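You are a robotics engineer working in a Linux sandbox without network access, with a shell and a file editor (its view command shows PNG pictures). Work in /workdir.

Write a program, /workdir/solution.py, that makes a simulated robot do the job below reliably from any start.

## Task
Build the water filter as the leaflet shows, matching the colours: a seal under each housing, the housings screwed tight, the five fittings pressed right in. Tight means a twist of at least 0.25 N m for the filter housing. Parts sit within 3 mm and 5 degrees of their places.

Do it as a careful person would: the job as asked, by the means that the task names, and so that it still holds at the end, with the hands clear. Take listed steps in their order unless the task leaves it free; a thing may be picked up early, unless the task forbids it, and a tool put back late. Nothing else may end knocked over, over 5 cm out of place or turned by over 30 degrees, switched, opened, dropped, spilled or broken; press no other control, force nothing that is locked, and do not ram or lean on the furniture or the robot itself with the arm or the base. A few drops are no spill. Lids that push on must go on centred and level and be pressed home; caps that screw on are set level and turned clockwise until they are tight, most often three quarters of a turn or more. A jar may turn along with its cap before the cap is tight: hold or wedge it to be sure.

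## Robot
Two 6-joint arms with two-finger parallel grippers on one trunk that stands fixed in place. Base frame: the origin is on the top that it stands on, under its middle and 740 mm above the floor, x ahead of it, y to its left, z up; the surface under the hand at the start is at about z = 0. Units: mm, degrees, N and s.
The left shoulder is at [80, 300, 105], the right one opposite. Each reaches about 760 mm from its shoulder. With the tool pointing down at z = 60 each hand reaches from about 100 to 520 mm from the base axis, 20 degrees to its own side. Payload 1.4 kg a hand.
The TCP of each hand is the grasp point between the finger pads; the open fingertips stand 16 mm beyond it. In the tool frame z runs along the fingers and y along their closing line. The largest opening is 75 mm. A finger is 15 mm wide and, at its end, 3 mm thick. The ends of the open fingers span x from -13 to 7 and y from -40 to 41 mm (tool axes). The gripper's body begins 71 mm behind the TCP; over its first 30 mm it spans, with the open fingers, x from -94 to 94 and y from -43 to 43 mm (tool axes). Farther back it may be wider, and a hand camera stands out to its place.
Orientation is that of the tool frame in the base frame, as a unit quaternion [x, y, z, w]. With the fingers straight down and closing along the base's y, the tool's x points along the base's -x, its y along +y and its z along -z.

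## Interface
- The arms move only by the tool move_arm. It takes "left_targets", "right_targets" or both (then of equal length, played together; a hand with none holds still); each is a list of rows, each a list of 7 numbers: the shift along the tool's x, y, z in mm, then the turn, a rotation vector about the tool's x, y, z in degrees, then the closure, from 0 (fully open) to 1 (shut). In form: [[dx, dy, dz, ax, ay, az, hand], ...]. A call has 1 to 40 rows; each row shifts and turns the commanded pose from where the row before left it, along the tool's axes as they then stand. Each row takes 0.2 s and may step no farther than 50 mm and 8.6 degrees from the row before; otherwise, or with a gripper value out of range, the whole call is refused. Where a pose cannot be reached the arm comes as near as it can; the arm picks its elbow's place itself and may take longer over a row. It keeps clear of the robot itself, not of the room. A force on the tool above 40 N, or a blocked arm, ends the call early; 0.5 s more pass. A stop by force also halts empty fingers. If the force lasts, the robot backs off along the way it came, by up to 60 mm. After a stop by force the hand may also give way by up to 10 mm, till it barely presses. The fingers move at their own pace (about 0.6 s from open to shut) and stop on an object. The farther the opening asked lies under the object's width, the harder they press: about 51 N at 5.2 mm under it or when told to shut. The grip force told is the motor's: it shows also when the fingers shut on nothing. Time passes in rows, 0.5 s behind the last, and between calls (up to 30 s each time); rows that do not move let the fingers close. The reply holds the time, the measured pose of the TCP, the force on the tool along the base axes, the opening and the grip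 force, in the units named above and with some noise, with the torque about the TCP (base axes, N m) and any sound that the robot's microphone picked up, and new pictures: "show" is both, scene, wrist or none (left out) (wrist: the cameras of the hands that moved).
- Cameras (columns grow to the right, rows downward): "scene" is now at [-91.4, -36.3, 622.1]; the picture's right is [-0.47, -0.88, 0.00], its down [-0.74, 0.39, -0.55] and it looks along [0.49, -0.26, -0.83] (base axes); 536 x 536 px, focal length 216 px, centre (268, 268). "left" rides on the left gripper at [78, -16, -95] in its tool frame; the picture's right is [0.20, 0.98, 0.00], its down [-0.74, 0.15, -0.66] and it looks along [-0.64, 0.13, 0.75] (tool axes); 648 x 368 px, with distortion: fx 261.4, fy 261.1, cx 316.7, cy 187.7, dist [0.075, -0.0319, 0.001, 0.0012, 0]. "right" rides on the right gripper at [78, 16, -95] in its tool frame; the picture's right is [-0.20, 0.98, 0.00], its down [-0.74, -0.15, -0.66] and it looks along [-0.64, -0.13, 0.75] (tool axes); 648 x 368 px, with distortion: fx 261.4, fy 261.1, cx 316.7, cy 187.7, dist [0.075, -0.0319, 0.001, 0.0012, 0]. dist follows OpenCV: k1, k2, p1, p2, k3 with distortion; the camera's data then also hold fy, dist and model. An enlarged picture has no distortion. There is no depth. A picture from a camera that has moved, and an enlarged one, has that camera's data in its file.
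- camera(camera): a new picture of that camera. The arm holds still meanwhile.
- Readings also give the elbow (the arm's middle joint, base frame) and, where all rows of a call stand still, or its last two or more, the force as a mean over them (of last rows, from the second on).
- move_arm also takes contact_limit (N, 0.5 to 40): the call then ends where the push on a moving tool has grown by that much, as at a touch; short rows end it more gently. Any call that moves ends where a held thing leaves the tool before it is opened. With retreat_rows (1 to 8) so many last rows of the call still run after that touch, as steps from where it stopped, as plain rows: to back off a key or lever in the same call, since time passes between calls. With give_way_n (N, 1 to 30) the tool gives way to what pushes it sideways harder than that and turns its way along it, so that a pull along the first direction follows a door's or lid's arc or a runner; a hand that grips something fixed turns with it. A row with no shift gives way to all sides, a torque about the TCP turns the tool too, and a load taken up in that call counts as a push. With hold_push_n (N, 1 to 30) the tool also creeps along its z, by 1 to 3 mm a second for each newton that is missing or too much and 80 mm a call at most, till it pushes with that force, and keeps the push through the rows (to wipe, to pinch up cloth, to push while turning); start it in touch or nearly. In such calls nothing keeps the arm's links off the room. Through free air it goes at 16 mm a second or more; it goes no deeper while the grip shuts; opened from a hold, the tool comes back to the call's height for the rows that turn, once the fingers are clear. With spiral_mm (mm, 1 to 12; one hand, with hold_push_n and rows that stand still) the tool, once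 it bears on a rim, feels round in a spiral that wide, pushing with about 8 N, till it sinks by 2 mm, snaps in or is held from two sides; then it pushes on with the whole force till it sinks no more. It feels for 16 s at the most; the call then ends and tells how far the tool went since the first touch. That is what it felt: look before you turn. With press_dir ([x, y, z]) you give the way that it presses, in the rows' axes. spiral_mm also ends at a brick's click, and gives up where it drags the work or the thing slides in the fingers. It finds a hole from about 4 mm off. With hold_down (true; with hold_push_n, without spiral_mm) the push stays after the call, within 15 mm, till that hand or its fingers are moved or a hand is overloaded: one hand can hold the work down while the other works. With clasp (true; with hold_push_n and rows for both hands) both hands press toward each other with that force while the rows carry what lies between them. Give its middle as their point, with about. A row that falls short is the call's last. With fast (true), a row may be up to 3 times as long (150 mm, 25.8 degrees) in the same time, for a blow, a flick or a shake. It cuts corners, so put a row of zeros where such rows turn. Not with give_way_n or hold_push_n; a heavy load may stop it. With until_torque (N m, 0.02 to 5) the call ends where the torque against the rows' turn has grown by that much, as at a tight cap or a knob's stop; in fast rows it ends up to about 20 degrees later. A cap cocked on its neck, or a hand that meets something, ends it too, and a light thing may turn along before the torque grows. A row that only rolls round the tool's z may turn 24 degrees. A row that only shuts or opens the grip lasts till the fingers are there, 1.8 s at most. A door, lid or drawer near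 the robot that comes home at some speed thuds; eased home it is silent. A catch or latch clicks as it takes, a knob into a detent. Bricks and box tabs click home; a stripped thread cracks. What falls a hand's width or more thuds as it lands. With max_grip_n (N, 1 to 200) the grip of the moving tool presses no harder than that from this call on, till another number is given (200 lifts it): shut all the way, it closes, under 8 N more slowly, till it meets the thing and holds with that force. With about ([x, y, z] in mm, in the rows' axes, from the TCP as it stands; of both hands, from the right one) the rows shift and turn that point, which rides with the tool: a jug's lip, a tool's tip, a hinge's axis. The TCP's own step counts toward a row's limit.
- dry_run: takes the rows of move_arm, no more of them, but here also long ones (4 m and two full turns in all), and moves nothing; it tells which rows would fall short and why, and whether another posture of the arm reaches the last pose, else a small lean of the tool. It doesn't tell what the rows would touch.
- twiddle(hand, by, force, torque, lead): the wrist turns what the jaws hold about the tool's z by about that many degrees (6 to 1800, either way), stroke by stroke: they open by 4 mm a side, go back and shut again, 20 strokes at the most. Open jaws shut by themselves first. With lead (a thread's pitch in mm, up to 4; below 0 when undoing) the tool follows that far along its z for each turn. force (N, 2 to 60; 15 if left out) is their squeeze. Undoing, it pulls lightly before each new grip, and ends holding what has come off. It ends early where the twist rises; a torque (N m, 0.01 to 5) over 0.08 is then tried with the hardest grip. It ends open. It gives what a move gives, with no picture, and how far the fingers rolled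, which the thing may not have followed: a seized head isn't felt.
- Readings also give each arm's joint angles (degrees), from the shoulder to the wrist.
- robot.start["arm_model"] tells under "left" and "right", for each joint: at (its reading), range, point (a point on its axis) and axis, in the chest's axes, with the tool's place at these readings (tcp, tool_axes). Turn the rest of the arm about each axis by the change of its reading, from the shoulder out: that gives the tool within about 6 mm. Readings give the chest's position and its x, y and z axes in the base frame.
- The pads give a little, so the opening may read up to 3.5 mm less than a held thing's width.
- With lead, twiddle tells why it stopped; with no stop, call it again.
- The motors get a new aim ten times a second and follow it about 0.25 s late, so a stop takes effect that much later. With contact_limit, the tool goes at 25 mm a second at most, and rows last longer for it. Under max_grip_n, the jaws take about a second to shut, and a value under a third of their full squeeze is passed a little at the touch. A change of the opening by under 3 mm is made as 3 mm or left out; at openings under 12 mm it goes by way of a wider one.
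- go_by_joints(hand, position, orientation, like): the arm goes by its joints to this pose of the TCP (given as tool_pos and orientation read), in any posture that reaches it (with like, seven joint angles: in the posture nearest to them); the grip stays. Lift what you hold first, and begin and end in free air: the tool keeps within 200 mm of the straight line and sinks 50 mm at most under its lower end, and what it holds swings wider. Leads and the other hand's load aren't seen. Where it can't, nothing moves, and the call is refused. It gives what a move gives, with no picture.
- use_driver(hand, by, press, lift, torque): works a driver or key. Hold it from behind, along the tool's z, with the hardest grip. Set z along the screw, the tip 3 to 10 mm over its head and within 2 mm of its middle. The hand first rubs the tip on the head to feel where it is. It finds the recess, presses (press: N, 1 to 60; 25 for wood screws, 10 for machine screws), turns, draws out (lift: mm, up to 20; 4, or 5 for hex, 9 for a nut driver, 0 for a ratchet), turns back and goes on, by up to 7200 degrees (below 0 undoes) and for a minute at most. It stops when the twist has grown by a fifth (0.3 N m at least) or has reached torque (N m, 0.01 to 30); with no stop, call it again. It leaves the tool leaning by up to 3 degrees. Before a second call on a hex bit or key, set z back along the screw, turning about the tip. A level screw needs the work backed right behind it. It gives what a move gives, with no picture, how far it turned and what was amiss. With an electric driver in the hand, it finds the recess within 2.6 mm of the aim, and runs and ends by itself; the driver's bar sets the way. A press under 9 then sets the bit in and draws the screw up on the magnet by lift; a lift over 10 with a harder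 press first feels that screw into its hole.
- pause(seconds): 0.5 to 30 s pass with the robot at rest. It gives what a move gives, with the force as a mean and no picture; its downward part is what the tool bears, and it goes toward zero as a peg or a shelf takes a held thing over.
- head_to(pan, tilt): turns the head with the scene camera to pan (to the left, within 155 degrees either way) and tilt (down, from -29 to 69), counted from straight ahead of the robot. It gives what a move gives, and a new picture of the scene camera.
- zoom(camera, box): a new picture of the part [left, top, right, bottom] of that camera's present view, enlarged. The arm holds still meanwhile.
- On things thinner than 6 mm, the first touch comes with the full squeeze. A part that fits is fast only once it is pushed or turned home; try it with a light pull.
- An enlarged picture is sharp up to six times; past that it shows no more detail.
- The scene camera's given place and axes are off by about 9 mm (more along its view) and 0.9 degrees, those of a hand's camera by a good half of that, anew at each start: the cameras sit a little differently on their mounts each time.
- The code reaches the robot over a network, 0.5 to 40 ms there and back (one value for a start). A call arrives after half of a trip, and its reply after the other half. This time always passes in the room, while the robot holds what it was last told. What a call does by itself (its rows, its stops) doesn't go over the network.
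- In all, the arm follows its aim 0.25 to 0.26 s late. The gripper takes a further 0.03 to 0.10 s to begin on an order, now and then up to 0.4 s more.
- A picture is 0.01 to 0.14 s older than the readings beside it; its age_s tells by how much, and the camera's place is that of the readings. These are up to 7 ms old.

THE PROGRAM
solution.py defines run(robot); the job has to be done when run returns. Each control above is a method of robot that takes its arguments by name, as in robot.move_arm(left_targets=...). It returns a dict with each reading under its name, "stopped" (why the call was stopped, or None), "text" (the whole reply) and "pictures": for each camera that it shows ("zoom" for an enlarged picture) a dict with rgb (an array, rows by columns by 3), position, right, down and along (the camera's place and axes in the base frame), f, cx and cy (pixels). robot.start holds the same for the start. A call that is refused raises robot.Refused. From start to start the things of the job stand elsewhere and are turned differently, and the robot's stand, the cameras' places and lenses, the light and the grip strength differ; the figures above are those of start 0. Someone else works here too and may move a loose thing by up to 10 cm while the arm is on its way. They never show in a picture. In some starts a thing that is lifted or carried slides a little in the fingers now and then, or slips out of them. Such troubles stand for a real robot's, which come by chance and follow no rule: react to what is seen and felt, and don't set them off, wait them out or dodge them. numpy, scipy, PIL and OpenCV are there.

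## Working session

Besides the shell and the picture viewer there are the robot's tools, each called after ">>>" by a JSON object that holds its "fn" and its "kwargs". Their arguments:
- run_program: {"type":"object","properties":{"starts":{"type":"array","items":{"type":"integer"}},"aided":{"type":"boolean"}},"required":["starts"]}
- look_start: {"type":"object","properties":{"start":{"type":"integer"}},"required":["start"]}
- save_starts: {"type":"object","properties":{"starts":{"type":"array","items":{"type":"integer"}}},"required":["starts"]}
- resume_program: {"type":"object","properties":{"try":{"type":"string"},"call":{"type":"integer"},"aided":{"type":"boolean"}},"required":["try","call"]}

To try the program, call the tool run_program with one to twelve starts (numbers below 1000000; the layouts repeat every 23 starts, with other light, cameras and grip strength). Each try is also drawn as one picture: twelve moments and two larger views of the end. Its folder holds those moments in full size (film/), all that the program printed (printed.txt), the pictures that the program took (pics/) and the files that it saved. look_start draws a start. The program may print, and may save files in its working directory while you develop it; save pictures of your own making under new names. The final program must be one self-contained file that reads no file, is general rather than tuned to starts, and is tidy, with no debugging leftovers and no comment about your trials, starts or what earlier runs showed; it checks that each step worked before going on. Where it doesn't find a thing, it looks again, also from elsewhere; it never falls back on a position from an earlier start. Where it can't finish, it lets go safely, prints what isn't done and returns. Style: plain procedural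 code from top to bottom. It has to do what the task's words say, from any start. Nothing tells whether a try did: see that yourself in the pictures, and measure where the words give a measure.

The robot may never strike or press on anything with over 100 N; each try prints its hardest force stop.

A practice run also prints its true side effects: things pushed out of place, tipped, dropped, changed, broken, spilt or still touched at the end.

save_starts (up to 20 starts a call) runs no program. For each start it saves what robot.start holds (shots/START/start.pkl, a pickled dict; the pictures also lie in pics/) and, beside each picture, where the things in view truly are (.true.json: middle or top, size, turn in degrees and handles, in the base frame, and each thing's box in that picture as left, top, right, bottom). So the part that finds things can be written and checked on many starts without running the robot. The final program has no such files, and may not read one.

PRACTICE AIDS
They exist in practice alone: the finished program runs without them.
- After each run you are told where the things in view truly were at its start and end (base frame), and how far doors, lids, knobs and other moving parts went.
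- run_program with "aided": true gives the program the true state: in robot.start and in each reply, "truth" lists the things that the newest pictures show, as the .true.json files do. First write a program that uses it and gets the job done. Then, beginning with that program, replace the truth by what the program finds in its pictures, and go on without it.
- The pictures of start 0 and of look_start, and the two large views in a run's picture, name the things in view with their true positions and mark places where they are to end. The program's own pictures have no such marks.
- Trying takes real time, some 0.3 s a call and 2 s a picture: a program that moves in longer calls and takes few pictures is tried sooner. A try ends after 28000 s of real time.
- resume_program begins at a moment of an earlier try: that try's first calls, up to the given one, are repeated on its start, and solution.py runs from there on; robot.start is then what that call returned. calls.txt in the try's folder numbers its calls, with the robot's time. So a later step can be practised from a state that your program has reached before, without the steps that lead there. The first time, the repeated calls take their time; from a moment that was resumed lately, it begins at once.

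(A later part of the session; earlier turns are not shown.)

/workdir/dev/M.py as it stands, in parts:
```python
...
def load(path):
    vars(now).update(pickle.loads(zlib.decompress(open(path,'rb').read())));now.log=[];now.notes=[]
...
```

```bash
cd /workdir && cut -c1-170 runs/057_start78/trace.txt | head -60; grep -c "" runs/054_start*/trace.txt | head -1; for s in 73 83 84; do grep -n "caught on" -B8 -A12 runs/054_start$s/trace.txt | cut -c1-160 | grep -v "^.*held [0-9]" | head -22; done
```

```text
  measured 179 0.69 base 0.76 [ -1.8   2.2  11.3 -19.    2.5  45.1] True
  seen 180 seal 0.84 0.98 [ 319.5 -161.5   43.7] [3.1 1.4 0. ] [0.3 0.1 0.9] -8.8
Setback: the seal does not sit right
   at 180 ['complete', 'mount', 'unseat']
PLAN 182 seal 6.8 right [ 319.5 -161.5   52.5]   [-0.2  0.  -1. ] [ 0.6 26.  19.1] [  0   0 -28]
  seen 184 seal 0.84 0.99 [ 317.5 -163.    45.8] [-2.  -1.5 -6.8] [0.3 0.1 0.9] -7.1
  at 187 [ 0.5  0.4 -0.3] [ 0.3 -0.3  2.3]
  grip 189 4.4 4.7 [ 1.4  3.4 -0.4] [-0.3  0.7  3.6]
STOP 190  [-0.3  0.2  0.5] [22.7 23.2 -3.1 77.1  0.5 -1. ] [-0.3 -1.4 -0.6  1.  -0.7  0.6]
Setback: the right arm was stopped in row 7 (right hand): the held thing left the tool
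   at 190 ['complete', 'mount', 'bring', 'fetch', 'pick', 'lift', 'drive', 'send']
  held 191 0.08 [-1.8 -2.   0.9] 1.9 0.0
Setback: the seal has slipped out
   at 191 ['check_hold']
  found 202 seal 0.69 [ 419.4 -160.2   18.4] [0. 0. 1.]
  found 202 seal 0.75 [ 314.3 -162.9   34.2] [-0.  0.  1.]
Setback: the seal has dropped into its seat
   at 202 ['complete', 'mount', 'bring', 'fetch']
  measured 203 0.00 base 0.00 [-0.   0.   0.  -0.  -0.  88.1] True
  measured 205 0.68 base 0.83 [-0.1 -0.6 -2.   0.1  0.1 86.8] True
== 205 mounted seal cpu 10 t 495
== 205 done seal cpu 11 t 495
PLAN 206 seal -0.0 right [ 419.4 -160.2   18.4]   [-0.  0. -1.] [  0. -26.  18.] [  0   0 -28]
  seen 209 seal 0.85 0.98 [ 417.2 -159.6   22.6] [-2.2  0.7  4.2] [-0. -0.  1.] 3.8
  at 211 [ 1.1  1.2 -1.1] [-0.9 -1.   1. ]
  grip 213 5.2 4.7 [ 0.3 -2.9  0.6] [-1.3 -0.6  6.2]
  held 215 0.66 [ 2.1  1.4 -0.3] 2.3 5.2
SEAT 215 seal 0.4 195
== 215 held seal cpu 12 t 512
  held 217 0.58 [ 1.9 -1.  -0.1] 4.0 5.2
  off 217 base 0.68 [-0.3 -0.   0.1] [-0.1  0.2 30.9] [3.1 2.5] [1.6 1.1 1.5]
  held 219 0.57 [-0.1 -0.   0.2] 0.2 5.2
  off 219 base 0.70 [-0.4  0.3  0.1] [-0.2 -1.4 23.6] [0.  0.5] [1.5 1.2 1.3]
  held 223 0.60 [0.7 1.  1.2] 3.1 5.2
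  off 223 base 0.67 [-0.8  0.3 -0.5] [ 0.1 -0.6 17.2] [-3.   0.4] [-1.4  1.8  6.9]
  measured 226 0.73 base 0.70 [   1.3   -1.1    1.6   -0.3   -0.  -162.4] True
== 226 mounted seal cpu 13 t 531
== 226 done seal cpu 13 t 531
runs/054_start72/trace.txt:617
171-  at 251 [-1.4 -1.   0. ] [ 2.1 -0.6  3.8]
172-  grip 252 54.6 56 [-0.2 -0.3  0.5] [0.6 0.9 2.5]
174-SEAT 254 housing 4.9 90
175-== 254 held housing cpu 65 t 552
176-  travel 256 7.1 [-0.7  1.2  0.1]
178-  off 257 base 0.87 [-0.3  3.5 -2.2] [ -2.4  -2.4 106.7] [ 0.5 -1.2] [-0.7  1.2  0.1]
179:Setback: the housing has caught on the cartridge
180-   at 260 ['insert']
182-Setback: the housing has to be brought in anew
183-   at 262 ['complete', 'mount', 'bring']
185-SEAT 264 housing 5.3 330
186-== 264 held housing cpu 66 t 574
188-  off 267 base 0.82 [-2.3  0.8 -1.6] [  3.3   7.8 106.4] [-0.1 -4.6] [2.7 0.2 0. ]
189:Setback: the housing has caught on the cartridge
190-   at 270 ['insert']
192-Setback: the housing has to be brought in anew
193-   at 272 ['complete', 'mount', 'bring']
195-  LAY 274 7.9 [434.4  47.3   0. ] [0. 0. 1.]
197-  seen 280 housing 0.59 0.84 [439.3  53.4  47. ] [ 4.9  6.1 -6. ] [-0. -0.  1.] -6.0
198-  ends 280 0.04 bottom [439.3  53.4  53. ]
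199-PLAN 281 housing 0.9 right [439.3  53.4  53. ]   [-0.3  0.  -0.9] [23.9  0.  65.8] [  0   0 -68]
200-  drift 284 [ 0.1 -1.1  2.  -0.9  0.1  0. ]
276-  ends 374 0.05 bottom [309.1  66.1  42.3]
277-  at 377 [0.  1.7 0.3] [-0.5  0.2  0.9]
278-  grip 378 55.1 56 [0.6 1.1 1.3] [-1.4 -1.6  0.5]
280-SEAT 380 housing 15.5 255
281-== 380 held housing cpu 77 t 818
283-  off 382 base 0.60 [0.9 0.2 0.8] [-1.1  0.3 99.8] [-0.6  1. ] [-0.9  2.9  1.1]
284:Setback: the housing has caught on the cartridge
285-   at 385 ['insert']
287-Setback: the housing has to be brought in anew
288-   at 387 ['complete', 'mount', 'bring']
290-  LAY 389 13.6 [287.2  88.8   0. ] [0. 0. 1.]
292-  seen 395 housing 0.89 0.98 [276.   93.7  54.9] [-11.2   4.9   1.9] [ 0. -0.  1.] 1.9
293-  ends 395 0.02 bottom [276.   93.7  53. ]
294-PLAN 396 housing 2.4 right [276.   93.7  53. ]   [-0.3  0.  -0.9] [23.9  0.  65.8] [  0   0 -68]
295-  seen 398 housing 0.92 0.95 [276.7  94.1  56. ] [0.7 0.4 3. ] [ 0. -0.  1.] 3.0
296-  ends 398 0.07 bottom [276.7  94.1  53. ]
167-Setback: a place is out of reach
168-   at 216 ['complete', 'mount', 'bring', 'line']
170-SEAT 218 housing 2.7 165
171-== 218 held housing cpu 54 t 463
173-  off 220 base 0.55 [2.5 0.5 1. ] [ -3.2   0.3 100.4] [ 0.5 -1. ] [ 3.3 -0.3 -0.4]
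174:Setback: the housing has caught on the cartridge
175-   at 222 ['insert']
177-Setback: the housing has to be brought in anew
178-   at 224 ['complete', 'mount', 'bring']
180-  LAY 226 5.6 [507.5  75.4  28.4] [-0.9  0.4  0. ]
181-  travel 227 44.5 [-5.6 -0.2  9.9]
182-Setback: the left hand did not get to its place
183-   at 227 ['complete', 'mount', 'bring', 'lay_down', 'travel']
185-  LAY 229 5.3 [479.4 145.5  28.4] [-0.4 -0.9  0. ]
186-  travel 230 40.8 [-6.3  2.  13.1]
```

```bash
cd /workdir && sed -n 148,250p runs/054_start84/trace.txt | cut -c1-170
```

```text
  seen 195 housing 0.89 0.96 [540.6 235.5  24.3] [42.6 56.7 -4. ] [-0.5 -0.9 -0. ] -4.1
  ends 195 0.04 bottom [540.6 235.5  28.4]
PLAN 196 housing 1.0 left [381.1  90.   27.7]   [ 0.9  0.  -0.3] [-47.    0.   17.1] [  0   0 -58]
  seen 198 housing 0.90 0.94 [379.   90.8  26.2] [-2.2  0.8 -1.5] [-1. -0. -0.] -2.2
  ends 198 0.05 bottom [379.   90.8  28.4]
  at 203 [-0.7  0.5 -0.2] [0.  0.  0.9]
  grip 204 54.4 56 [0.1 0.2 0.5] [-2.3  0.6  1.8]
  held 206 0.63 [-0.2  0.  -0.6] 0.8 54.4
SEAT 206 housing 0.8 165
== 206 held housing cpu 50 t 426
  held 208 0.21 [ 1.5  0.6 -0. ] 1.5 55.8
  off 208 base 0.56 [1.1 0.1 0.5] [ -1.5  -0.2 101.7] [ 0.5 -1.5] [1.2 0.3 0.2]
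  held 212 0.18 [-10.4  -0.4   3.7] 16.3 55.8
  off 212 base 0.36 [ 4.1 -3.5 -0.7] [-5.7 -6.2 81.1] [-1.4 11.1] [-0.2  0.1 11.8]
  held 215 0.17 [-8.   0.1  2.3] 15.6 55.8
  off 215 base 0.42 [ 3.1  1.7 -0.1] [  1.7 -19.6  78.4] [ 2.4 12.6] [-3.   1.3 17.5]
Setback: something is in the way of the housing
   at 215 ['insert']
  held 216 0.17 [ 9.1  0.3 -0.6] 1.7 55.8
Setback: a place is out of reach
   at 216 ['complete', 'mount', 'bring', 'line']
  held 217 0.20 [-12.5  -0.6   5. ] 16.7 55.8
SEAT 218 housing 2.7 165
== 218 held housing cpu 54 t 463
  held 220 0.19 [1.2 0.6 2.1] 0.7 55.4
  off 220 base 0.55 [2.5 0.5 1. ] [ -3.2   0.3 100.4] [ 0.5 -1. ] [ 3.3 -0.3 -0.4]
Setback: the housing has caught on the cartridge
   at 222 ['insert']
  held 223 0.19 [ 1.4 -0.7 -1.7] 12.6 55.4
Setback: the housing has to be brought in anew
   at 224 ['complete', 'mount', 'bring']
  held 225 0.21 [-17.4  -0.2   8.9] 16.3 55.4
  LAY 226 5.6 [507.5  75.4  28.4] [-0.9  0.4  0. ]
  travel 227 44.5 [-5.6 -0.2  9.9]
Setback: the left hand did not get to its place
   at 227 ['complete', 'mount', 'bring', 'lay_down', 'travel']
  held 228 0.20 [-8.2 -0.3  1.8] 17.2 55.4
  LAY 229 5.3 [479.4 145.5  28.4] [-0.4 -0.9  0. ]
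  travel 230 40.8 [-6.3  2.  13.1]
Setback: the left hand did not get to its place
   at 230 ['complete', 'mount', 'bring', 'lay_down', 'travel']
  held 231 0.16 [-2.4 -0.1  0.3] 11.9 55.4
  LAY 232 5.4 [449.9 135.5  28.4] [-0.9 -0.4  0. ]
  travel 233 39.0 [-1.3 -0.5 11.9]
Setback: the left hand did not get to its place
   at 233 ['complete', 'mount', 'bring', 'lay_down', 'travel']
  held 234 0.17 [ 1.3  0.2 -0.2] 2.2 55.4
  LAY 235 6.4 [449.1 174.9  28.4] [-0.8 -0.6  0. ]
  travel 236 45.1 [-3.2 -1.9 13.2]
Setback: the left hand did not get to its place
   at 236 ['complete', 'mount', 'bring', 'lay_down', 'travel']
  held 237 0.19 [ 1.5  1.4 -0.5] 1.5 55.4
  LAY 238 5.8 [503.1  54.1  28.4] [-0.9  0.3  0. ]
  travel 239 32.5 [-6.   2.5  9. ]
Setback: the left hand did not get to its place
   at 239 ['complete', 'mount', 'bring', 'lay_down', 'travel']
  held 240 0.15 [-0.3 -0.7 -1.2] 12.5 55.4
  LAY 241 5.8 [201.2  77.2  28.4] [-1.   0.1  0. ]
  travel 242 14.6 [ 2.2 -1.9  1.6]
Setback: the left hand did not get to its place
   at 242 ['complete', 'mount', 'bring', 'lay_down', 'travel']
  held 243 0.21 [-0.1  0.5 -1.4] 1.5 55.1
  LAY 244 7.2 [188.4  53.3  28.4] [-0.9  0.3  0. ]
  held 246 0.20 [0.5 1.1 0.3] 1.4 55.1
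  seen 250 housing 0.64 0.84 [169.6  62.1  31.4] [30.9 -9.3  3. ] [-1.   0.3  0. ] 3.0
  ends 250 0.34 bottom [169.6  62.1  28.4]
PLAN 251 housing 2.8 left [540.6 235.5  28.4]   [ 0.9  0.  -0.5] [-77.9   0.   45. ] [  0   0 -58]
  seen 255 housing 0.66 0.78 [540.4 237.3  24.3] [-0.3  1.8 -4. ] [-0.5 -0.9 -0. ] -4.0
  ends 255 0.04 bottom [540.4 237.3  28.3]
  at 257 [0.1 0.6 0.7] [-2.8 -0.2  3.3]
  grip 258 54.7 56 [0.2 0.3 2. ] [-0.5 -0.4  3.1]
  held 260 0.51 [ 0.9  0.1 -0.3] 1.3 54.7
SEAT 260 housing 0.4 285
== 260 held housing cpu 64 t 543
  travel 262 7.3 [-1.2  0.5  0.1]
  held 263 0.53 [-0.3 -0.2  0.2] 0.2 54.7
  off 263 base 0.37 [ 0.1 -1.2  0.4] [ -1.7   1.  100.2] [ 1.4 -0.9] [-1.2  0.5  0.1]
  held 269 0.50 [ 0.3 -0.2 -0.3] 0.5 54.7
  off 269 base 0.23 [0. 0. 0.] [-0.5 -0.1 24.5] [ 0.6 -0.1] [-0.7 -0.4  0.8]
  held 273 0.48 [-0.1 -0.1  0.1] 0.7 54.7
  off 273 base 0.19 [0. 0. 0.] [ 2.1 -1.3 15.2] [-0.7  0.5] [-0.3 -2.1  6.1]
  MISS 274 next [-0.3  0.3  0. ] [ 0.7 -0.4  0. ]
  held 276 0.50 [ 0.  -0.2 -0.1] 0.2 54.7
  off 276 base 0.24 [0. 0. 0.] [-1.4  0.8 25.6] [-0.3  0.1] [ 0.6  2.3 -0.4]
  held 282 0.47 [-0.1 -0.3  0.1] 0.2 54.7
  off 282 base 0.23 [0. 0. 0.] [-1.7  1.1 14.8] [-0.9 -0.3] [-0.2  0.9  6.5]
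  MISS 283 next [ 0.  -0.3  0. ] [ 0.3 -0.2  0. ]
  held 285 0.49 [ 0.  -0.3 -0.1] 0.2 54.7
  off 285 base 0.22 [0. 0. 0.] [-1.   1.4 21.6] [ 0.2 -0.7] [-0.1 -0.4 -2.6]
  held 291 0.49 [-0.1  0.   0.2] 0.5 54.7
  off 291 base 0.25 [0. 0. 0.] [ 0.6  0.5 14.6] [-0.4 -0.8] [-1.1  1.5  7.7]
  MISS 292 next [-0.7 -1.4  0. ] [0.5 0.1 0. ]
  held 294 0.49 [ 0.1  0.1 -0.3] 1.2 54.7
  off 294 base 0.11 [0. 0. 0.] [-2.6 -3.4 27.5] [0.8 1.5] [ 0.1  2.7 -1.7]
  held 298 0.50 [ 0.1  0.1 -0.1] 0.2 54.7
  off 298 base 0.17 [0. 0. 0.] [-0.8 -3.3 15.3] [-0.4  0.5] [-2.5  0.1  7.7]
  MISS 299 next [-0.3 -0.7  0. ] [ 0.4 -0.5  0. ]
  held 301 0.51 [-0.1  0.   0. ] 0.5 54.7
  off 301 base 0.22 [0. 0. 0.] [ 0.2 -0.4 20.7] [-0.1 -0.5] [-0.9 -3.6 -1.8]
  held 307 0.47 [-0.7  0.5 -0.4] 0.4 54.4
  off 307 base 0.20 [0. 0. 0.] [-2.7 -0.8  8.5] [ 1.  -0.3] [-2.2 -1.6  6.1]
  measured 311 0.55 base 0.62 [  0.1   0.3  10.1  -0.7  -0.3 -47.8] True
== 311 mounted housing cpu 69 t 644
```

```bash
cd /workdir && cat dev/pics.py; python dev/pics.py 054_start84:206,208,220,243
```

```text
# usage: pics.py RUN:n,n ... : plain hand pictures
exec(open('/workdir/dev/M.py').read())
ims=[]
for a in sys.argv[1:]:
    run,ns=a.split(':');d=glob.glob(f'/workdir/runs/{run}*')[0];log,notes=pickle.load(open(d+'/log.pkl','rb'))
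    looks=[n for n in notes if n[0]=='look'];files=sorted(glob.glob(d+'/pics/*_right.png')+glob.glob(d+'/pics/*_left.png'),key=lambda f:int(f.split('/')[-1].split('_')[0]))[-len(looks):]
    for want in ns.split(','):
        n,fn=min(zip(looks,files),key=lambda x:abs(x[0][2]-int(want)))
        im=np.clip(cv2.imread(fn)*1.3,0,255).astype(np.uint8);cv2.putText(im,f'{run[-2:]}:{n[2]} {n[1]}',(5,20),0,.6,(0,0,255),2);ims.append(im)
sheet(ims,min(len(ims),3 if len(ims)!=4 else 2))
```

View /tmp/a.png

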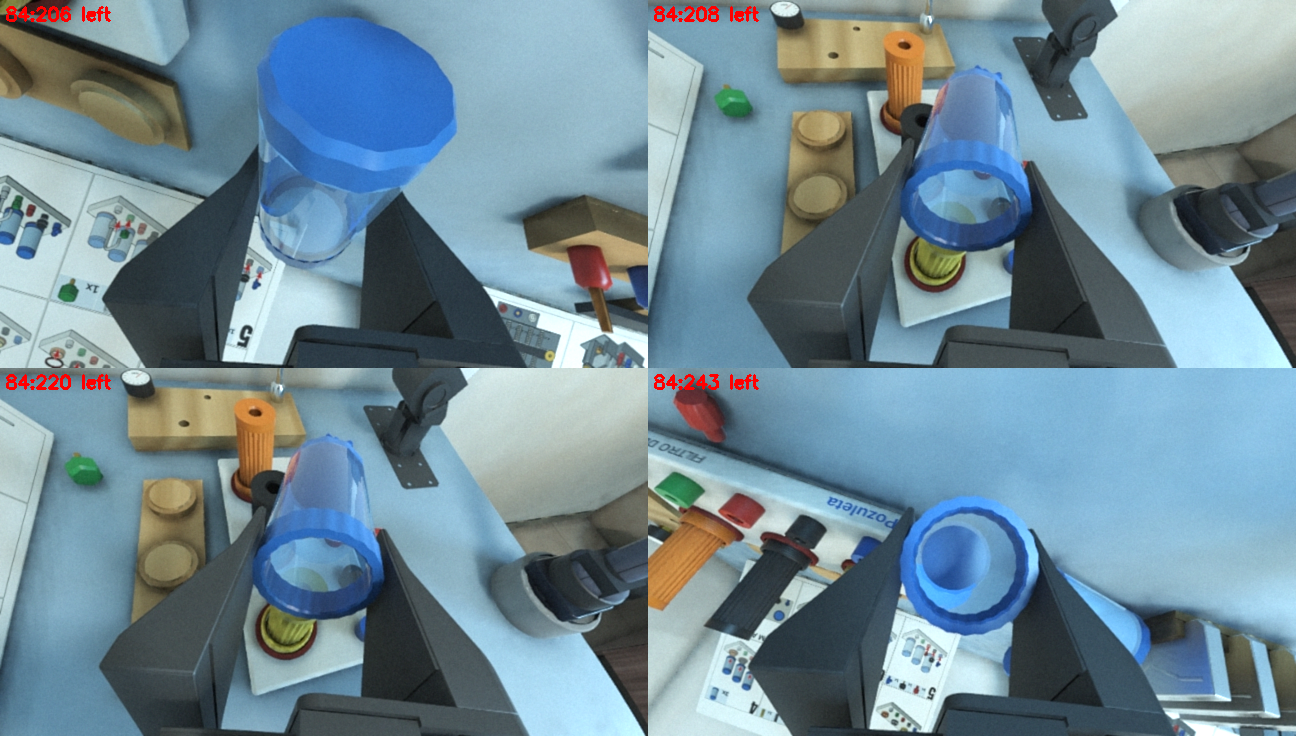

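```bash
cd /workdir && cat > dev/lostfit.py <<'E'
import sys,glob,pickle
for d in sorted(sum([glob.glob(f'runs/{b}_start*') for b in sys.argv[1:]],[])):
    try: log,notes=pickle.load(open(d+'/log.pkl','rb'))
    except Exception: continue
    held={n[2]:(n[6],n[5]) for n in notes if n[0]=='look' and n[6]}
    out={}
    for l in open(d+'/trace.txt'):
        w=l.split()
        if w and w[0]=='held' and float(w[2])<.3 and int(w[1]) in held and held[int(w[1])][1]>3:
            out.setdefault(held[int(w[1])][0],[]).append(f'{w[1]}:{w[2][1:]}')
    if out: print(d[5:],{k:(len(v),' '.join(v[:3])) for k,v in out.items()})
E
python dev/lostfit.py 045 048 049 050 051 052 053 054; sed -n 148,183p src/c_vision.py; sed -n 186,248p src/c_vision.py
```

```text
045_start35 {'housing': (8, '211:.24 216:.27 220:.27'), 'bung': (1, '647:.15'), 'knob': (1, '878:.13')}
045_start36 {'elbow': (2, '861:.13 863:.12'), 'knob': (2, '963:.21 965:.23')}
045_start39 {'elbow': (2, '747:.06 749:.12')}
045_start41 {'elbow': (2, '700:.13 702:.26'), 'knob': (2, '955:.08 957:.19')}
045_start43 {'bung': (2, '859:.25 861:.23')}
045_start44 {'elbow': (2, '645:.11 647:.09'), 'knob': (2, '768:.25 770:.29')}
048_start47 {'gauge': (2, '721:.09 725:.01')}
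048_start48 {'knob': (2, '1485:.20 1487:.22')}
048_start49 {'bung': (2, '610:.18 612:.06'), 'gauge': (1, '679:.23'), 'elbow': (2, '749:.18 751:.15')}
048_start50 {'seal': (4, '317:.26 323:.22 326:.21')}
048_start53 {'knob': (10, '1600:.27 1602:.24 1604:.23')}
048_start54 {'housing': (1, '393:.28'), 'elbow': (27, '832:.28 849:.21 858:.27')}
048_start55 {'housing': (1, '539:.09')}
048_start57 {'elbow': (2, '706:.13 708:.22')}
049_start24 {'knob': (1, '438:.05')}
049_start43 {'elbow': (2, '188:.00 190:.00')}
049_start51 {'elbow': (2, '134:.19 136:.19')}
049_start55 {'knob': (2, '395:.17 397:.28')}
049_start70 {'elbow': (1, '249:.24'), 'knob': (4, '491:.29 493:.27 495:.27')}
049_start79 {'elbow': (1, '154:.21')}
053_start60 {'bung': (1, '823:.06'), 'knob': (1, '1052:.28')}
053_start66 {'elbow': (1, '679:.24')}
053_start67 {'elbow': (1, '685:.28'), 'knob': (2, '891:.17 893:.21')}
053_start69 {'knob': (1, '912:.28')}
054_start74 {'bung': (1, '602:.29'), 'knob': (12, '845:.19 847:.21 849:.23')}
054_start76 {'elbow': (1, '673:.29')}
054_start81 {'knob': (3, '926:.28 928:.26 930:.28')}
054_start84 {'housing': (15, '208:.21 212:.18 215:.17')}
def track(m, T, p, reaches, prior=np.zeros((6, 6)), believed=None):
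    """Fits mesh m to the picture's edges, from pose T in the camera's frame; reaches are search widths in mm.

    Returns the pose, the share of the outline that was found, and the information on the pose.
    """
    believed, score, info = T if believed is None else believed, 0., np.zeros((6, 6))
    for reach in reaches:
        c = outline(m, T, p)
        if len(c['points']) < 12:
            return T, 0., np.zeros((6, 6))
        points, normal = c['points'], c['normal']
        at = apply(T, points)
        scale = p['f'] / at[:, 2]
        offset, sure = find_edges(p, pixel(p, at), c, np.maximum(reach * scale, 2))
        target = (pixel(p, at) * normal).sum(1) + offset
        slack = np.maximum(.7, max(m['rough'], reach / 4) * scale)
        for _ in range(4):
            at = apply(T, points)
            miss = target - (pixel(p, at) * normal).sum(1)
            pull = np.c_[normal, -(normal * at[:, :2]).sum(1) / at[:, 2]] * p['f'] / at[:, 2:] @ T[:3, :3]
            J = np.c_[pull, np.cross(points, pull)]
            weight = sure / (1 + (miss / slack) ** 2) ** 2
            JW = J.T * weight * min(1, c['step'] / 4) / (1 + (.3 * scale) ** 2)
            info = JW @ J
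            damping = np.diag([.02] * 3 + [100] * 3)
            T = T @ twist(np.linalg.solve(info + prior + damping, JW @ miss - prior @ untwist(inv(believed) @ T)))
        score = np.average(sure * np.exp(-(miss / slack / 1.5) ** 2), weights=1 + c['rim'])
    return T, score * min(1, .4 + .6 * c['share'] / m['enough']), info


def settle(kind, T, p, reaches, spread=(50, 50, .5, 1, 1, 90)):
    """Fits a thing that rests near the pose T; poses are in the base frame."""
    m, view = SHAPES[kind], inv(p['pose'])
    T, score, _ = track(m, view @ T, p, reaches, belief(T, m['centre'], spread, m['round']))
    return score, p['pose'] @ T

    return sorted(fits, key=lambda fit: -fit[0])


def agreement(p, kind, T):
    """How much of a thing at the pose T the picture would show, and which share of that has the thing's colour."""
    m, S = SHAPES[kind], inv(p['pose']) @ T
    points = apply(S, m['faces'].mean(1))
    uv = pixel(p, points)[None]
    facing = m['area'] * np.maximum(-(unit(points) * (m['normal'] @ S[:3, :3].T)).sum(1), 0)
    shown = facing * (in_view(p, uv) & (labels(p, uv, 'shadow') == 0))[0] * (points[:, 2] > 30) * ~hidden(p, points, p['screens'])
    return shown.sum() / facing.sum(), likeness(p, m['colour'], uv)[0] @ shown / max(shown.sum(), 1)


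def patches(m, key, p, near, within):
    """Groups of pixels where a thing's anchor may be, going by its colour."""
    mask = (p['busy'] > .6 if key == CHROME else (MATCH[key] == 1)[p['label']]) > p['known']
    mask = cv2.morphologyEx(mask.astype(np.uint8), cv2.MORPH_OPEN, np.ones((8, 8) if key == CHROME else (3, 3), np.uint8))
    _, groups, stats, middles = cv2.connectedComponentsWithStats(mask)
    spots = on_plane(p, middles, m['anchor'][2] / 2)
    scales = p['f'] / np.maximum(apply(inv(p['pose']), spots)[:, 2], 30)
    areas = stats[1:, 4] / scales[1:] ** 2
    for k in np.nonzero((areas > m['least']) & (areas < 30 * m['reach'] ** 2))[0] + 1:
        v, u = np.nonzero(groups[stats[k, 1]:, stats[k, 0]:][:stats[k, 3], :stats[k, 2]] == k)
        area = np.zeros(stats[k, 3:1:-1], np.uint8)
        cv2.fillConvexPoly(area, cv2.convexHull(np.c_[u, v].astype(np.int32)), 1)
        step = max(1, int(m['grain'] * scales[k] * .8))
        uv = np.argwhere(area[::step, ::step])[:, ::-1] * step + stats[k, :2]
        uv = uv[size(on_plane(p, uv, m['anchor'][2] / 2)[:, :2] - near[:2]) < within + m['anchor'][2] / 2]
        for piece in np.array_split(uv, 1 + len(uv) // 800)[:4]:
            if len(piece):
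                yield piece


def coarse_fits(m, p, uv, rest):
    """For each way that a thing in this rest may be turned: where among the pixels uv its anchor suits best, and how well."""
    view, spots = inv(p['pose']), on_plane(p, uv, apply(rest, m['anchor'])[2])
    steps = 1 if m['round'] and abs(rest[2, 2]) > .99 else int(np.clip(m['reach'] * 3 / m['grain'], 18, 72))
    middle, fits = spots.mean(0), []
    moves = ((spots - middle) @ view[:3, :3].T)[:, None]
    for yaw in np.arange(steps) * 2 * np.pi / steps:
        T = turn(2, yaw) @ rest
        T = shift(*middle - apply(T, m['anchor'])) @ T
        c = outline(m, view @ T, p, 70)
        if c['rim'].sum() > 10:
            at = (apply(view @ T, c['points']) + moves).astype('f')
            edge, depth = pixel(p, at), c['normal'] * m['grain'] * .7 * p['f'] / at[0, 0, 2]
            inside, outside = (likeness(p, c['colour'], edge + k * depth) for k in (-1, 1))
            fit = np.maximum(inside * (1 - .7 * outside * c['rim']), .4 * labels(p, edge - depth, 'known')).mean(1)
            fits.append((fit.max(), shift(*spots[fit.argmax()] - middle) @ T))
    return best_first(fits)


def detect(kind, p, near, within, rests, tries=8, play=(.5, .5)):
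    """Likely poses of a thing in a picture, with their scores, the best first; play is that of its height and its tilt."""
    m, found, tried = SHAPES[kind], [], []
    guesses = [(fit + .12 * (rank == 0), T) for key in m['keys'] for uv in patches(m, key, p, near, within) for rest in rests
               for rank, (fit, T) in enumerate(coarse_fits(m, p, uv, rest)) if fit > .25]
    for _, T in best_first(guesses):
        close = [S for S in tried if size(apply(S, m['centre']) - apply(T, m['centre'])) < m['reach'] * .6]
        if len(tried) < tries and len(close) < 3 + len(rests) and all(size(untwist(inv(S) @ T)[3:]) > 25 * DEG for S in close):
            tried.append(T)
            found.append(settle(kind, T, p, m['grain'] * np.array([2.2, 1.5, 1, .6, .3]), (50, 50, *play, play[1], 90)))
    return best_first(found)
```

```bash
cd /workdir && sed -n 1,274p src/i_grasps.py
```

```text
# ---------------------------------------------------------------- choosing how to hold a thing

SPINS = turn(2, np.arange(24) * 15 * DEG)
LIFT = 25
RELAY_COST, HANGING_COST = 3.5, 30
TIGHTEST = np.array([-4, -2, -9, 3])  # the least gaps, and room at the joints, that are considered at all


def own_gap(kind, tools, balls):
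    centres = balls[:, :3] @ np.swapaxes(tools[..., :3, :3], -1, -2) + tools[..., None, :3, 3]
    return np.min([(distance(solid, centres) - balls[:, 3]).min(-1) for solid in SHAPES[kind]['solids']], 0)


def ways_off(kind, G, width, opening, cost):
    """A grip with each way in which the hand can come off the thing: straight back, or sideways if that is shorter."""
    found, steps = [], np.arange(20, 105, 5)[:, None]
    for way in ((0, 0, -1), (-.94, 0, -.34), (.94, 0, -.34)):
        clear = own_gap(kind, G @ shift(*(steps * way).T), hand_balls('right', width / 2)) > 3
        far = steps[clear.argmax() if clear.any() else -1] + 8
        if not found or far < size(found[0].back) - 10 and own_gap(kind, G @ shift(*far * way / 2), hand_balls('right', opening)) > 3:
            found.append(SimpleNamespace(tool=G, width=width, opening=opening, cost=cost + .5 * bool(found), back=far * way, odd=False))
        if size(found[0].back) < 55:
            break
    return found


def all_grasps(kind, grips):
    """The grips in which the open hand is clear of the thing and only the fingertips touch it when they close."""
    def fits(G, width, opening):
        backs = hand_balls('right', width)
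        return own_gap(kind, G, hand_balls('right', min(opening + 3, 75))) > 3.5 and own_gap(kind, G, backs[backs[:, 2] < -15]) > -1

    return np.array([grasp for G, width, opening, cost in grips if kind == 'seal' or fits(G, width, opening)
                     for grasp in ways_off(kind, G, width, opening, cost)])


GRASPS = {kind: all_grasps(kind, m['grips']) for kind, m in SHAPES.items() if m['grips']}


def hands():
    return [hand for hand, arm in now.arms.items() if arm.usable]


def lowest(tools, balls):
    return (tools[..., 2, :3] @ balls[:, :3].T + tools[..., 2, 3:] - balls[:, 3]).min(-1)


def rate(hand, tools, backs, balls, rise, solids, slack=0):
    """What it costs to have the tool at these poses, to rise from there and to back off; inf where it cannot.

    With slack, poses that fail by less than that many mm or degrees get a cost too.
    """
    cost, heights = np.full(len(tools), np.inf), lowest(tools, balls)
    ok = np.nonzero(heights > -1)[0]
    if len(ok):
        ok = ok[inverse(hand, tools[ok])[1] > (3 - slack) * DEG]
    if not len(ok):
        return cost
    tools, backs = tools[ok], backs[ok]
    poses = [tools] + [tools @ shift(*backs.T * part) for part in (1, .5) if backs.any()]
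    q, room = inverse(hand, np.stack(poses + [raised(tools, rise / part) for part in (1, 2) if rise > 50 * (part - 1)]))
    gap = np.c_[np.full((len(ok), 3), 99.), room.min(0) / DEG]
    for postures in q:
        left = (gap > TIGHTEST - slack).all(1)
        if left.any():
            gap[left, :3] = np.minimum(gap[left, :3], clearance(hand, postures[left], balls, solids))
    view = np.arcsin(tools[:, 2, :3] @ unit(now.arms[hand].eye[:3, 3])) / DEG
    tips, rest, _, room = gap.T
    short = np.c_[(9 - tips) / 4, (1 - tips) * 1.5, (18 - rest) / 5, 4 - rest, (14 - room) / 8, 4 - room, (36 - view) / 20,
                  (1 - heights[ok]) * 1.5]
    cost[ok] = np.where((gap > TIGHTEST - slack).all(1), (np.maximum(short, 0) ** 2).sum(1), np.inf)
    for T in (T for who, T in now.failures if who == hand):
        askew = 3 - (tools[:, :3, :3] * T[:3, :3]).sum((1, 2))
        cost[ok] += 3 * np.exp(-(size(tools[:, :3, 3] - T[:3, 3]) / 150) ** 2 - askew / (20 * DEG) ** 2)
    return cost


def rate_holds(hand, thing, poses, grasps, rise, spare=99, slack=0):
    """The cost of holding a thing at each of the poses by each of the grasps (the last axis)."""
    cost, solids = np.full(poses.shape[:-2] + (len(grasps),), np.inf), obstacles(hand, [thing])
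    openings = np.array([min(grasp.width + spare, grasp.opening) for grasp in grasps])
    for opening in np.unique(openings):
        some, balls = np.nonzero(openings == opening)[0], hand_balls(hand, opening)
        tools = poses[..., None, :, :] @ np.array([grasps[k].tool for k in some])
        backs = np.resize([grasps[k].back for k in some], tools.shape[:-2] + (3,))
        balls = balls[balls[:, 2] < 8] if thing.kind == 'seal' and not grasps[some[0]].odd else balls
        cost[..., some] = rate(hand, tools.reshape(-1, 4, 4), backs.reshape(-1, 3), balls, rise, solids, slack).reshape(tools.shape[:-2])
    return cost


def spun(kind, poses):
    """The poses, each turned about the thing's axis in all the ways that make no difference."""
    return poses[..., None, :, :] @ (SPINS if SHAPES[kind]['round'] else SPINS[:1])


def rate_picks(hand, thing, poses, grasps, slack=0):
    return rate_holds(hand, thing, spun(thing.kind, poses), grasps, LIFT, slack=slack) + [grasp.cost for grasp in grasps]


def headroom(grasp):
    """How far the shut fingers stay above the socket's rim when a fitting is home."""
    balls = hand_balls('right', grasp.width)
    centres = apply(grasp.tool, balls[:, :3])
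    return (centres[:, 2] - balls[:, 3] - 15)[size(centres[:, :2]) - balls[:, 3] < 12].min(initial=9)


def rate_pushes(hand, poses, grasps, force=36):
    """The cost of pushing on a fitting at each of the poses by each of the grasps; over 20 where it is of no use."""
    q = inverse(hand, poses[..., None, :, :] @ np.array([grasp.tool for grasp in grasps]))[0]
    beyond = force * spring(hand, q, poses[..., None, :3, 3])
    ahead = size((forward(hand, q + beyond) - forward(hand, q))[..., :3, 3])
    refused = (leeway(hand, q + beyond) < 8) | (inverse(hand, forward(hand, q + beyond))[1] < 0) | (ahead > 140)
    low = np.maximum(min(force, 36) / 4 - 5 - np.array([headroom(grasp) for grasp in grasps]), 0)
    return (size(beyond[..., 3:]) / (14 * DEG)) ** 2 + (ahead / 120) ** 2 + (low / 1.5) ** 2 + 20 * refused


def rate_view(kind, camera):
    """What it costs that a camera at this pose from a held thing misses the seat under it, or cannot tell how it tilts."""
    _, down, along = apply(inv(camera), (0, 0, -10))
    head_on = {'housing': 55 - size(camera[:2, 3]), 'spout': (36 if camera[1, 3] > 0 else 50) - abs(camera[0, 3])}.get(kind, 0)
    return min(max(-down / max(along, 1) - .4, 0) / .1, 5) ** 2 + (max(head_on, 0) / 12) ** 2


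def rate_seats(hand, thing, seat, grasps):
    """The cost of each spin (rows) and grasp at the seat; a thing that is not round has to be turned right afterwards."""
    m, poses = SHAPES[thing.kind], raised(now.base @ seat.pose, seat.short) @ SPINS
    cost = rate_holds(hand, thing, poses, grasps, seat.rise - seat.short, 9)
    if thing.kind in SOCKETS:
        cost += np.minimum(rate_pushes(hand, poses, grasps) / 2, 5) + rate_pushes(hand, poses, grasps, seat.push)
    cost += [rate_view(thing.kind, grasp.tool @ now.arms[hand].eye) for grasp in grasps]
    if not m['round']:
        top = m['dots'][m['dots'][:, 2] > 24]
        gap = gaps(np.swapaxes(poses[:, :3, :3] @ top.T, 1, 2) + poses[:, None, :3, 3], np.ones(len(top)), obstacles(hand, [thing]))
        angle = abs(untwist(SPINS)[:, 5])
        cost += np.where(gap.min(1) > 6, 2.5 * (angle > 0) + angle, np.inf)[:, None]
    return cost


def cheapest(cost, count):
    order = np.argsort(cost)[:count]
    return order[np.isfinite(cost[order])]


def widest(kind):
    """The largest opening with which the fingers take a thing by one of its parts only."""
    return {'seal': 24, 'spout': 39}.get(kind, 75)


def straddled(kind, local, margin):
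    """The leftmost and rightmost of a thing's points that lie between the fingers, taken as larger by a margin."""
    local = local.astype('f')
    points = SHAPES[kind]['fine'].astype('f') @ np.swapaxes(local[:, :3, :3], 1, 2) + local[:, None, :3, 3]
    x, y, z = np.moveaxis(points, -1, 0)
    inside = (x < 7 + margin) & (x > np.interp(z, FINGER_Z, FINGER_BACK) - margin) & (z < 16 + 1.5 * margin) & (abs(y) < widest(kind) / 2 + 10)
    heights = [np.where(inside, side * y, -99) for side in (-1, 1)]
    weights = [np.exp((height - height.max(1, keepdims=True)) / .7) for height in heights]
    return [np.einsum('ij,ijk->ik', weight, points) / weight.sum(1)[:, None] * inside.any(1)[:, None] for weight in weights]


def odd_grasps(hand, thing):
    """Grasps at any angle, on any part of a thing, that get it out of a narrow place; found by trying and improving."""
    kind, solids, pose = thing.kind, obstacles(hand, [thing]), thing.pose
    points = apply(pose, SHAPES[kind]['fine'])
    count, back = min(5000, 2400000 // len(points)), np.array([0, 0, -40])
    yaw, roll, pitch = RNG.uniform(-1, 1, (3, count)) * np.radians([[180], [40], [65]])
    tools = (shift(*(RNG.choice(points, count) + RNG.normal(0, 3, (count, 3))).T)
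             @ turn(2, yaw) @ turn(0, roll) @ turn(1, np.pi + pitch) @ shift(0, 0, -11))
    usual = (spun(kind, pose)[:, None] @ [grasp.tool for grasp in GRASPS[kind]]).reshape(-1, 4, 4)
    tools = np.r_[tools, RNG.permutation(usual[usual[:, 2, 2] < -.4])[:count // 2]]
    play = RNG.uniform(-1, 1, (len(tools), 2)) * [4, 3]  # of the opening and of the hand's place across the thing
    for spread in (.16, .13, .1, .08, .06, .05, .04, .03, .02, .015, 0):
        left, right = (end[:, 1] for end in straddled(kind, inv(tools) @ pose, 2))
        tools = tools @ shift(0, (left + right) / 2 + play[:, 1], 0)
        openings = np.clip((right - left + 14 + play[:, 0]) // 3 * 3, 15, widest(kind))
        cost = np.zeros(len(tools))
        for opening in np.unique(openings):
            some, balls = openings == opening, np.r_[hand_balls(hand, opening), BETWEEN]
            tools[some] = raised(tools[some], np.maximum(1 - lowest(tools[some], balls), 0))
            cost[some] = rate(hand, tools[some], np.resize(back, (some.sum(), 3)), balls, LIFT, solids, 400 * max(spread - .015, 0))
        local = inv(tools) @ pose
        (left, right), (one, other) = (straddled(kind, local, margin) for margin in (2, -3.3))
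        width, own = other[:, 1] - one[:, 1], 10
        for fault in (np.maximum(6 - openings / 2 - left[:, 1], 0) / 1.5, np.maximum(6 - openings / 2 + right[:, 1], 0) / 1.5,
                      (right[:, 1] - left[:, 1] - width) / .5, size((other - one)[:, ::2]) / np.maximum(width, 10) / .2,
                      (one + other)[:, 1] / 6, 2 * np.maximum((4 if kind == 'seal' else 8) - width, 0),
                      np.maximum(8 - own_gap(kind, inv(local), PALM), 0) / 2, size(local[:, :3] @ (*SHAPES[kind]['centre'], 1)) / 40):
            own = own + fault ** 2
        ranked = cheapest(cost + own, len(cost))
        _, first = np.unique(np.round(local[ranked, :3, :3] * 1.2).reshape(-1, 9), axis=0, return_index=True)
        best = ranked[np.union1d(np.arange(len(ranked))[:8], np.sort(first)[:20])].repeat(24)
        if not len(best):
            return []
        jog = RNG.normal(0, spread, (len(best), 8)) * [20, 0, 15, 1, 1.5, 2, 10, 8] * (np.arange(len(best)) % 24 > 0)[:, None]
        tools, play = tools[best] @ twist(jog[:, :6]), play[best] + jog[:, 6:]
    return [SimpleNamespace(tool=inv(local[k]), width=width[k], opening=openings[k], cost=own[k], back=back, odd=True)
            for k in ranked[np.sort(first)[:5]] if own[k] < 70]


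def free_places(thing, rest, count):
    """Poses in which a thing can rest like this on the table, with room all round."""
    m, poses = SHAPES[thing.kind], turn(2, RNG.uniform(0, 2 * np.pi, 12 * count)) @ rest
    poses[:, :2, 3] += RNG.uniform((110, -560), (560, 240), (12 * count, 2)) - poses[:, :2, :3] @ m['centre']
    dots = np.swapaxes(poses[:, :3, :3] @ m['dots'].T, 1, 2) + poses[:, None, :3, 3]
    return poses[gaps(dots, np.full(len(m['dots']), 6.), obstacles('right', [thing])).min(1) > ROOMY - 1][:count]


def hanging(kind, grasp):
    """The pose over the table from which a thing in this grasp best falls into a handy rest, after what that costs."""
    m, (roll, pitch) = SHAPES[kind], np.mgrid[-50:51:10, -50:51:10].reshape(2, -1) * DEG
    tools = turn(0, roll) @ turn(1, np.pi + pitch)
    poses = tools @ inv(grasp.tool)
    foot = (poses[:, 2, :3] @ m['corners'].T).min(1) + poses[:, 2, 3]
    drop = np.maximum(foot + 2 - lowest(tools, hand_balls('right', grasp.opening)), 0)
    askew = np.arccos(np.clip(spun(kind, m['rests'])[..., 2, :3] @ poses[:, 2, :3].T, -1, 1)).min(1)
    cost = ((askew / (25 * DEG)) ** 2 + 6 * (np.arange(len(askew)) > 1)[:, None]).min(0) + (drop / 10) ** 2 + 2 * (roll ** 2 + pitch ** 2)
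    return cost.min(), raised(poses, drop - foot)[cost.argmin()]


def plan_relay(thing, seat, options, enough, rests):
    """Of options (hand, grasps, their costs): the best way to lay a thing down where it can be taken to its seat."""
    grasps, best = GRASPS[thing.kind], None
    seats = {hand: rate_seats(hand, thing, seat, grasps).min(0) for hand in hands()}
    for batch in range(12):
        rest = rests[batch % len(rests)]
        above = [lowest(spun(thing.kind, rest) @ grasp.tool, hand_balls('right', grasp.opening)).max() > .5 for grasp in grasps]
        places = free_places(thing, rest, 70)
        there = [rate_holds(hand, thing, spun(thing.kind, raised(places, 2)), held, LIFT, 9) + cost for hand, held, cost in options]
        ok = cheapest(np.min([cost.min((1, 2)) for cost in there], 0), 40)
        onward = np.full(len(ok), 40.) + abs(places[ok, 1, 3] - now.base[1, 3]) / 50
        for hand, at_seat in seats.items():
            some = cheapest(np.where(above, at_seat + [grasp.cost for grasp in grasps] + 2 * RNG.random(len(grasps)), np.inf), 16)
            if len(some) and len(ok):
                cost = rate_picks(hand, thing, places[ok], grasps[some]) + at_seat[some] + thing.trouble[hand]
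                onward = np.minimum(onward, cost.min((1, 2)))
        for (hand, held, _), cost in zip(options, there):
            source = now.arms[hand].tool if thing.pose is None else thing.pose
            way = size(places[ok, :2, 3] - source[:2, 3])[:, None, None] / [80 if grasp.odd else 400 for grasp in held]
            total = cost[ok] + onward[:, None, None] + way + RELAY_COST * (1 + thing.relays) + 3 * (thing.kind in SOCKETS and rest[2, 2] > .9)
            if total.min(initial=np.inf) < (best.cost if best else np.inf):
                k, spin, g = np.unravel_index(total.argmin(), total.shape)
                best = SimpleNamespace(cost=total.min(), thing=thing, hand=hand, grasp=held[g], place=spun(thing.kind, places[ok[k]])[spin])
        if best and batch and best.cost < enough + RELAY_COST * thing.relays + min(cost.min() for cost in seats.values()) + batch / 2:
            break
    return best


def in_rack(thing):
    return thing.kind == 'spout' and thing.pose[2, 2] > .9 and bool(things_of('rack'))


def plan_fetch(things, seat):
    """The best thing, hand and grasp for a seat, going there at once or by way of a place on the table."""
    grasps, plans, options = GRASPS[things[0].kind], [], {}
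    seats = {hand: rate_seats(hand, things[0], seat, grasps).min(0) for hand in hands()}
    for k, thing in enumerate(things):
        picks = {hand: rate_picks(hand, thing, thing.pose, grasps).min(0) + thing.trouble[hand] for hand in hands()}
        cramped = min(cost.min() for cost in picks.values()) > 18 and not in_rack(thing)
        for hand, cost in picks.items():
            plans += [SimpleNamespace(cost=(cost + seats[hand])[g], thing=thing, hand=hand, grasp=grasps[g], place=None)
                      for g in cheapest(cost + seats[hand], 1)]
            some = np.r_[grasps[cheapest(cost + RNG.random(len(cost)), 14)], odd_grasps(hand, thing) if cramped else []]
            if len(some):
                options.setdefault(k, []).append((hand, some, rate_picks(hand, thing, thing.pose, some).min(0) + thing.trouble[hand]))
    for k, choice in options.items():
        least = min(cost.min() for _, _, cost in choice) + RELAY_COST + 2
        if all(plan.cost > least + RELAY_COST * things[k].relays + min(cost.min() for cost in seats.values()) for plan in plans):
            plans += filter(None, [plan_relay(things[k], seat, choice, least, SHAPES[things[k].kind]['rests'][:2])])
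            for hand, some, costs in choice:
                for grasp, cost in zip(some, costs):
                    more, place = hanging(things[k].kind, grasp)
                    plans += [SimpleNamespace(cost=cost + more + HANGING_COST + 2 * RELAY_COST * things[k].relays, thing=things[k], hand=hand, grasp=grasp, place=place)] * int(cost < np.inf)
    return min(plans, key=lambda plan: plan.cost, default=None)
```

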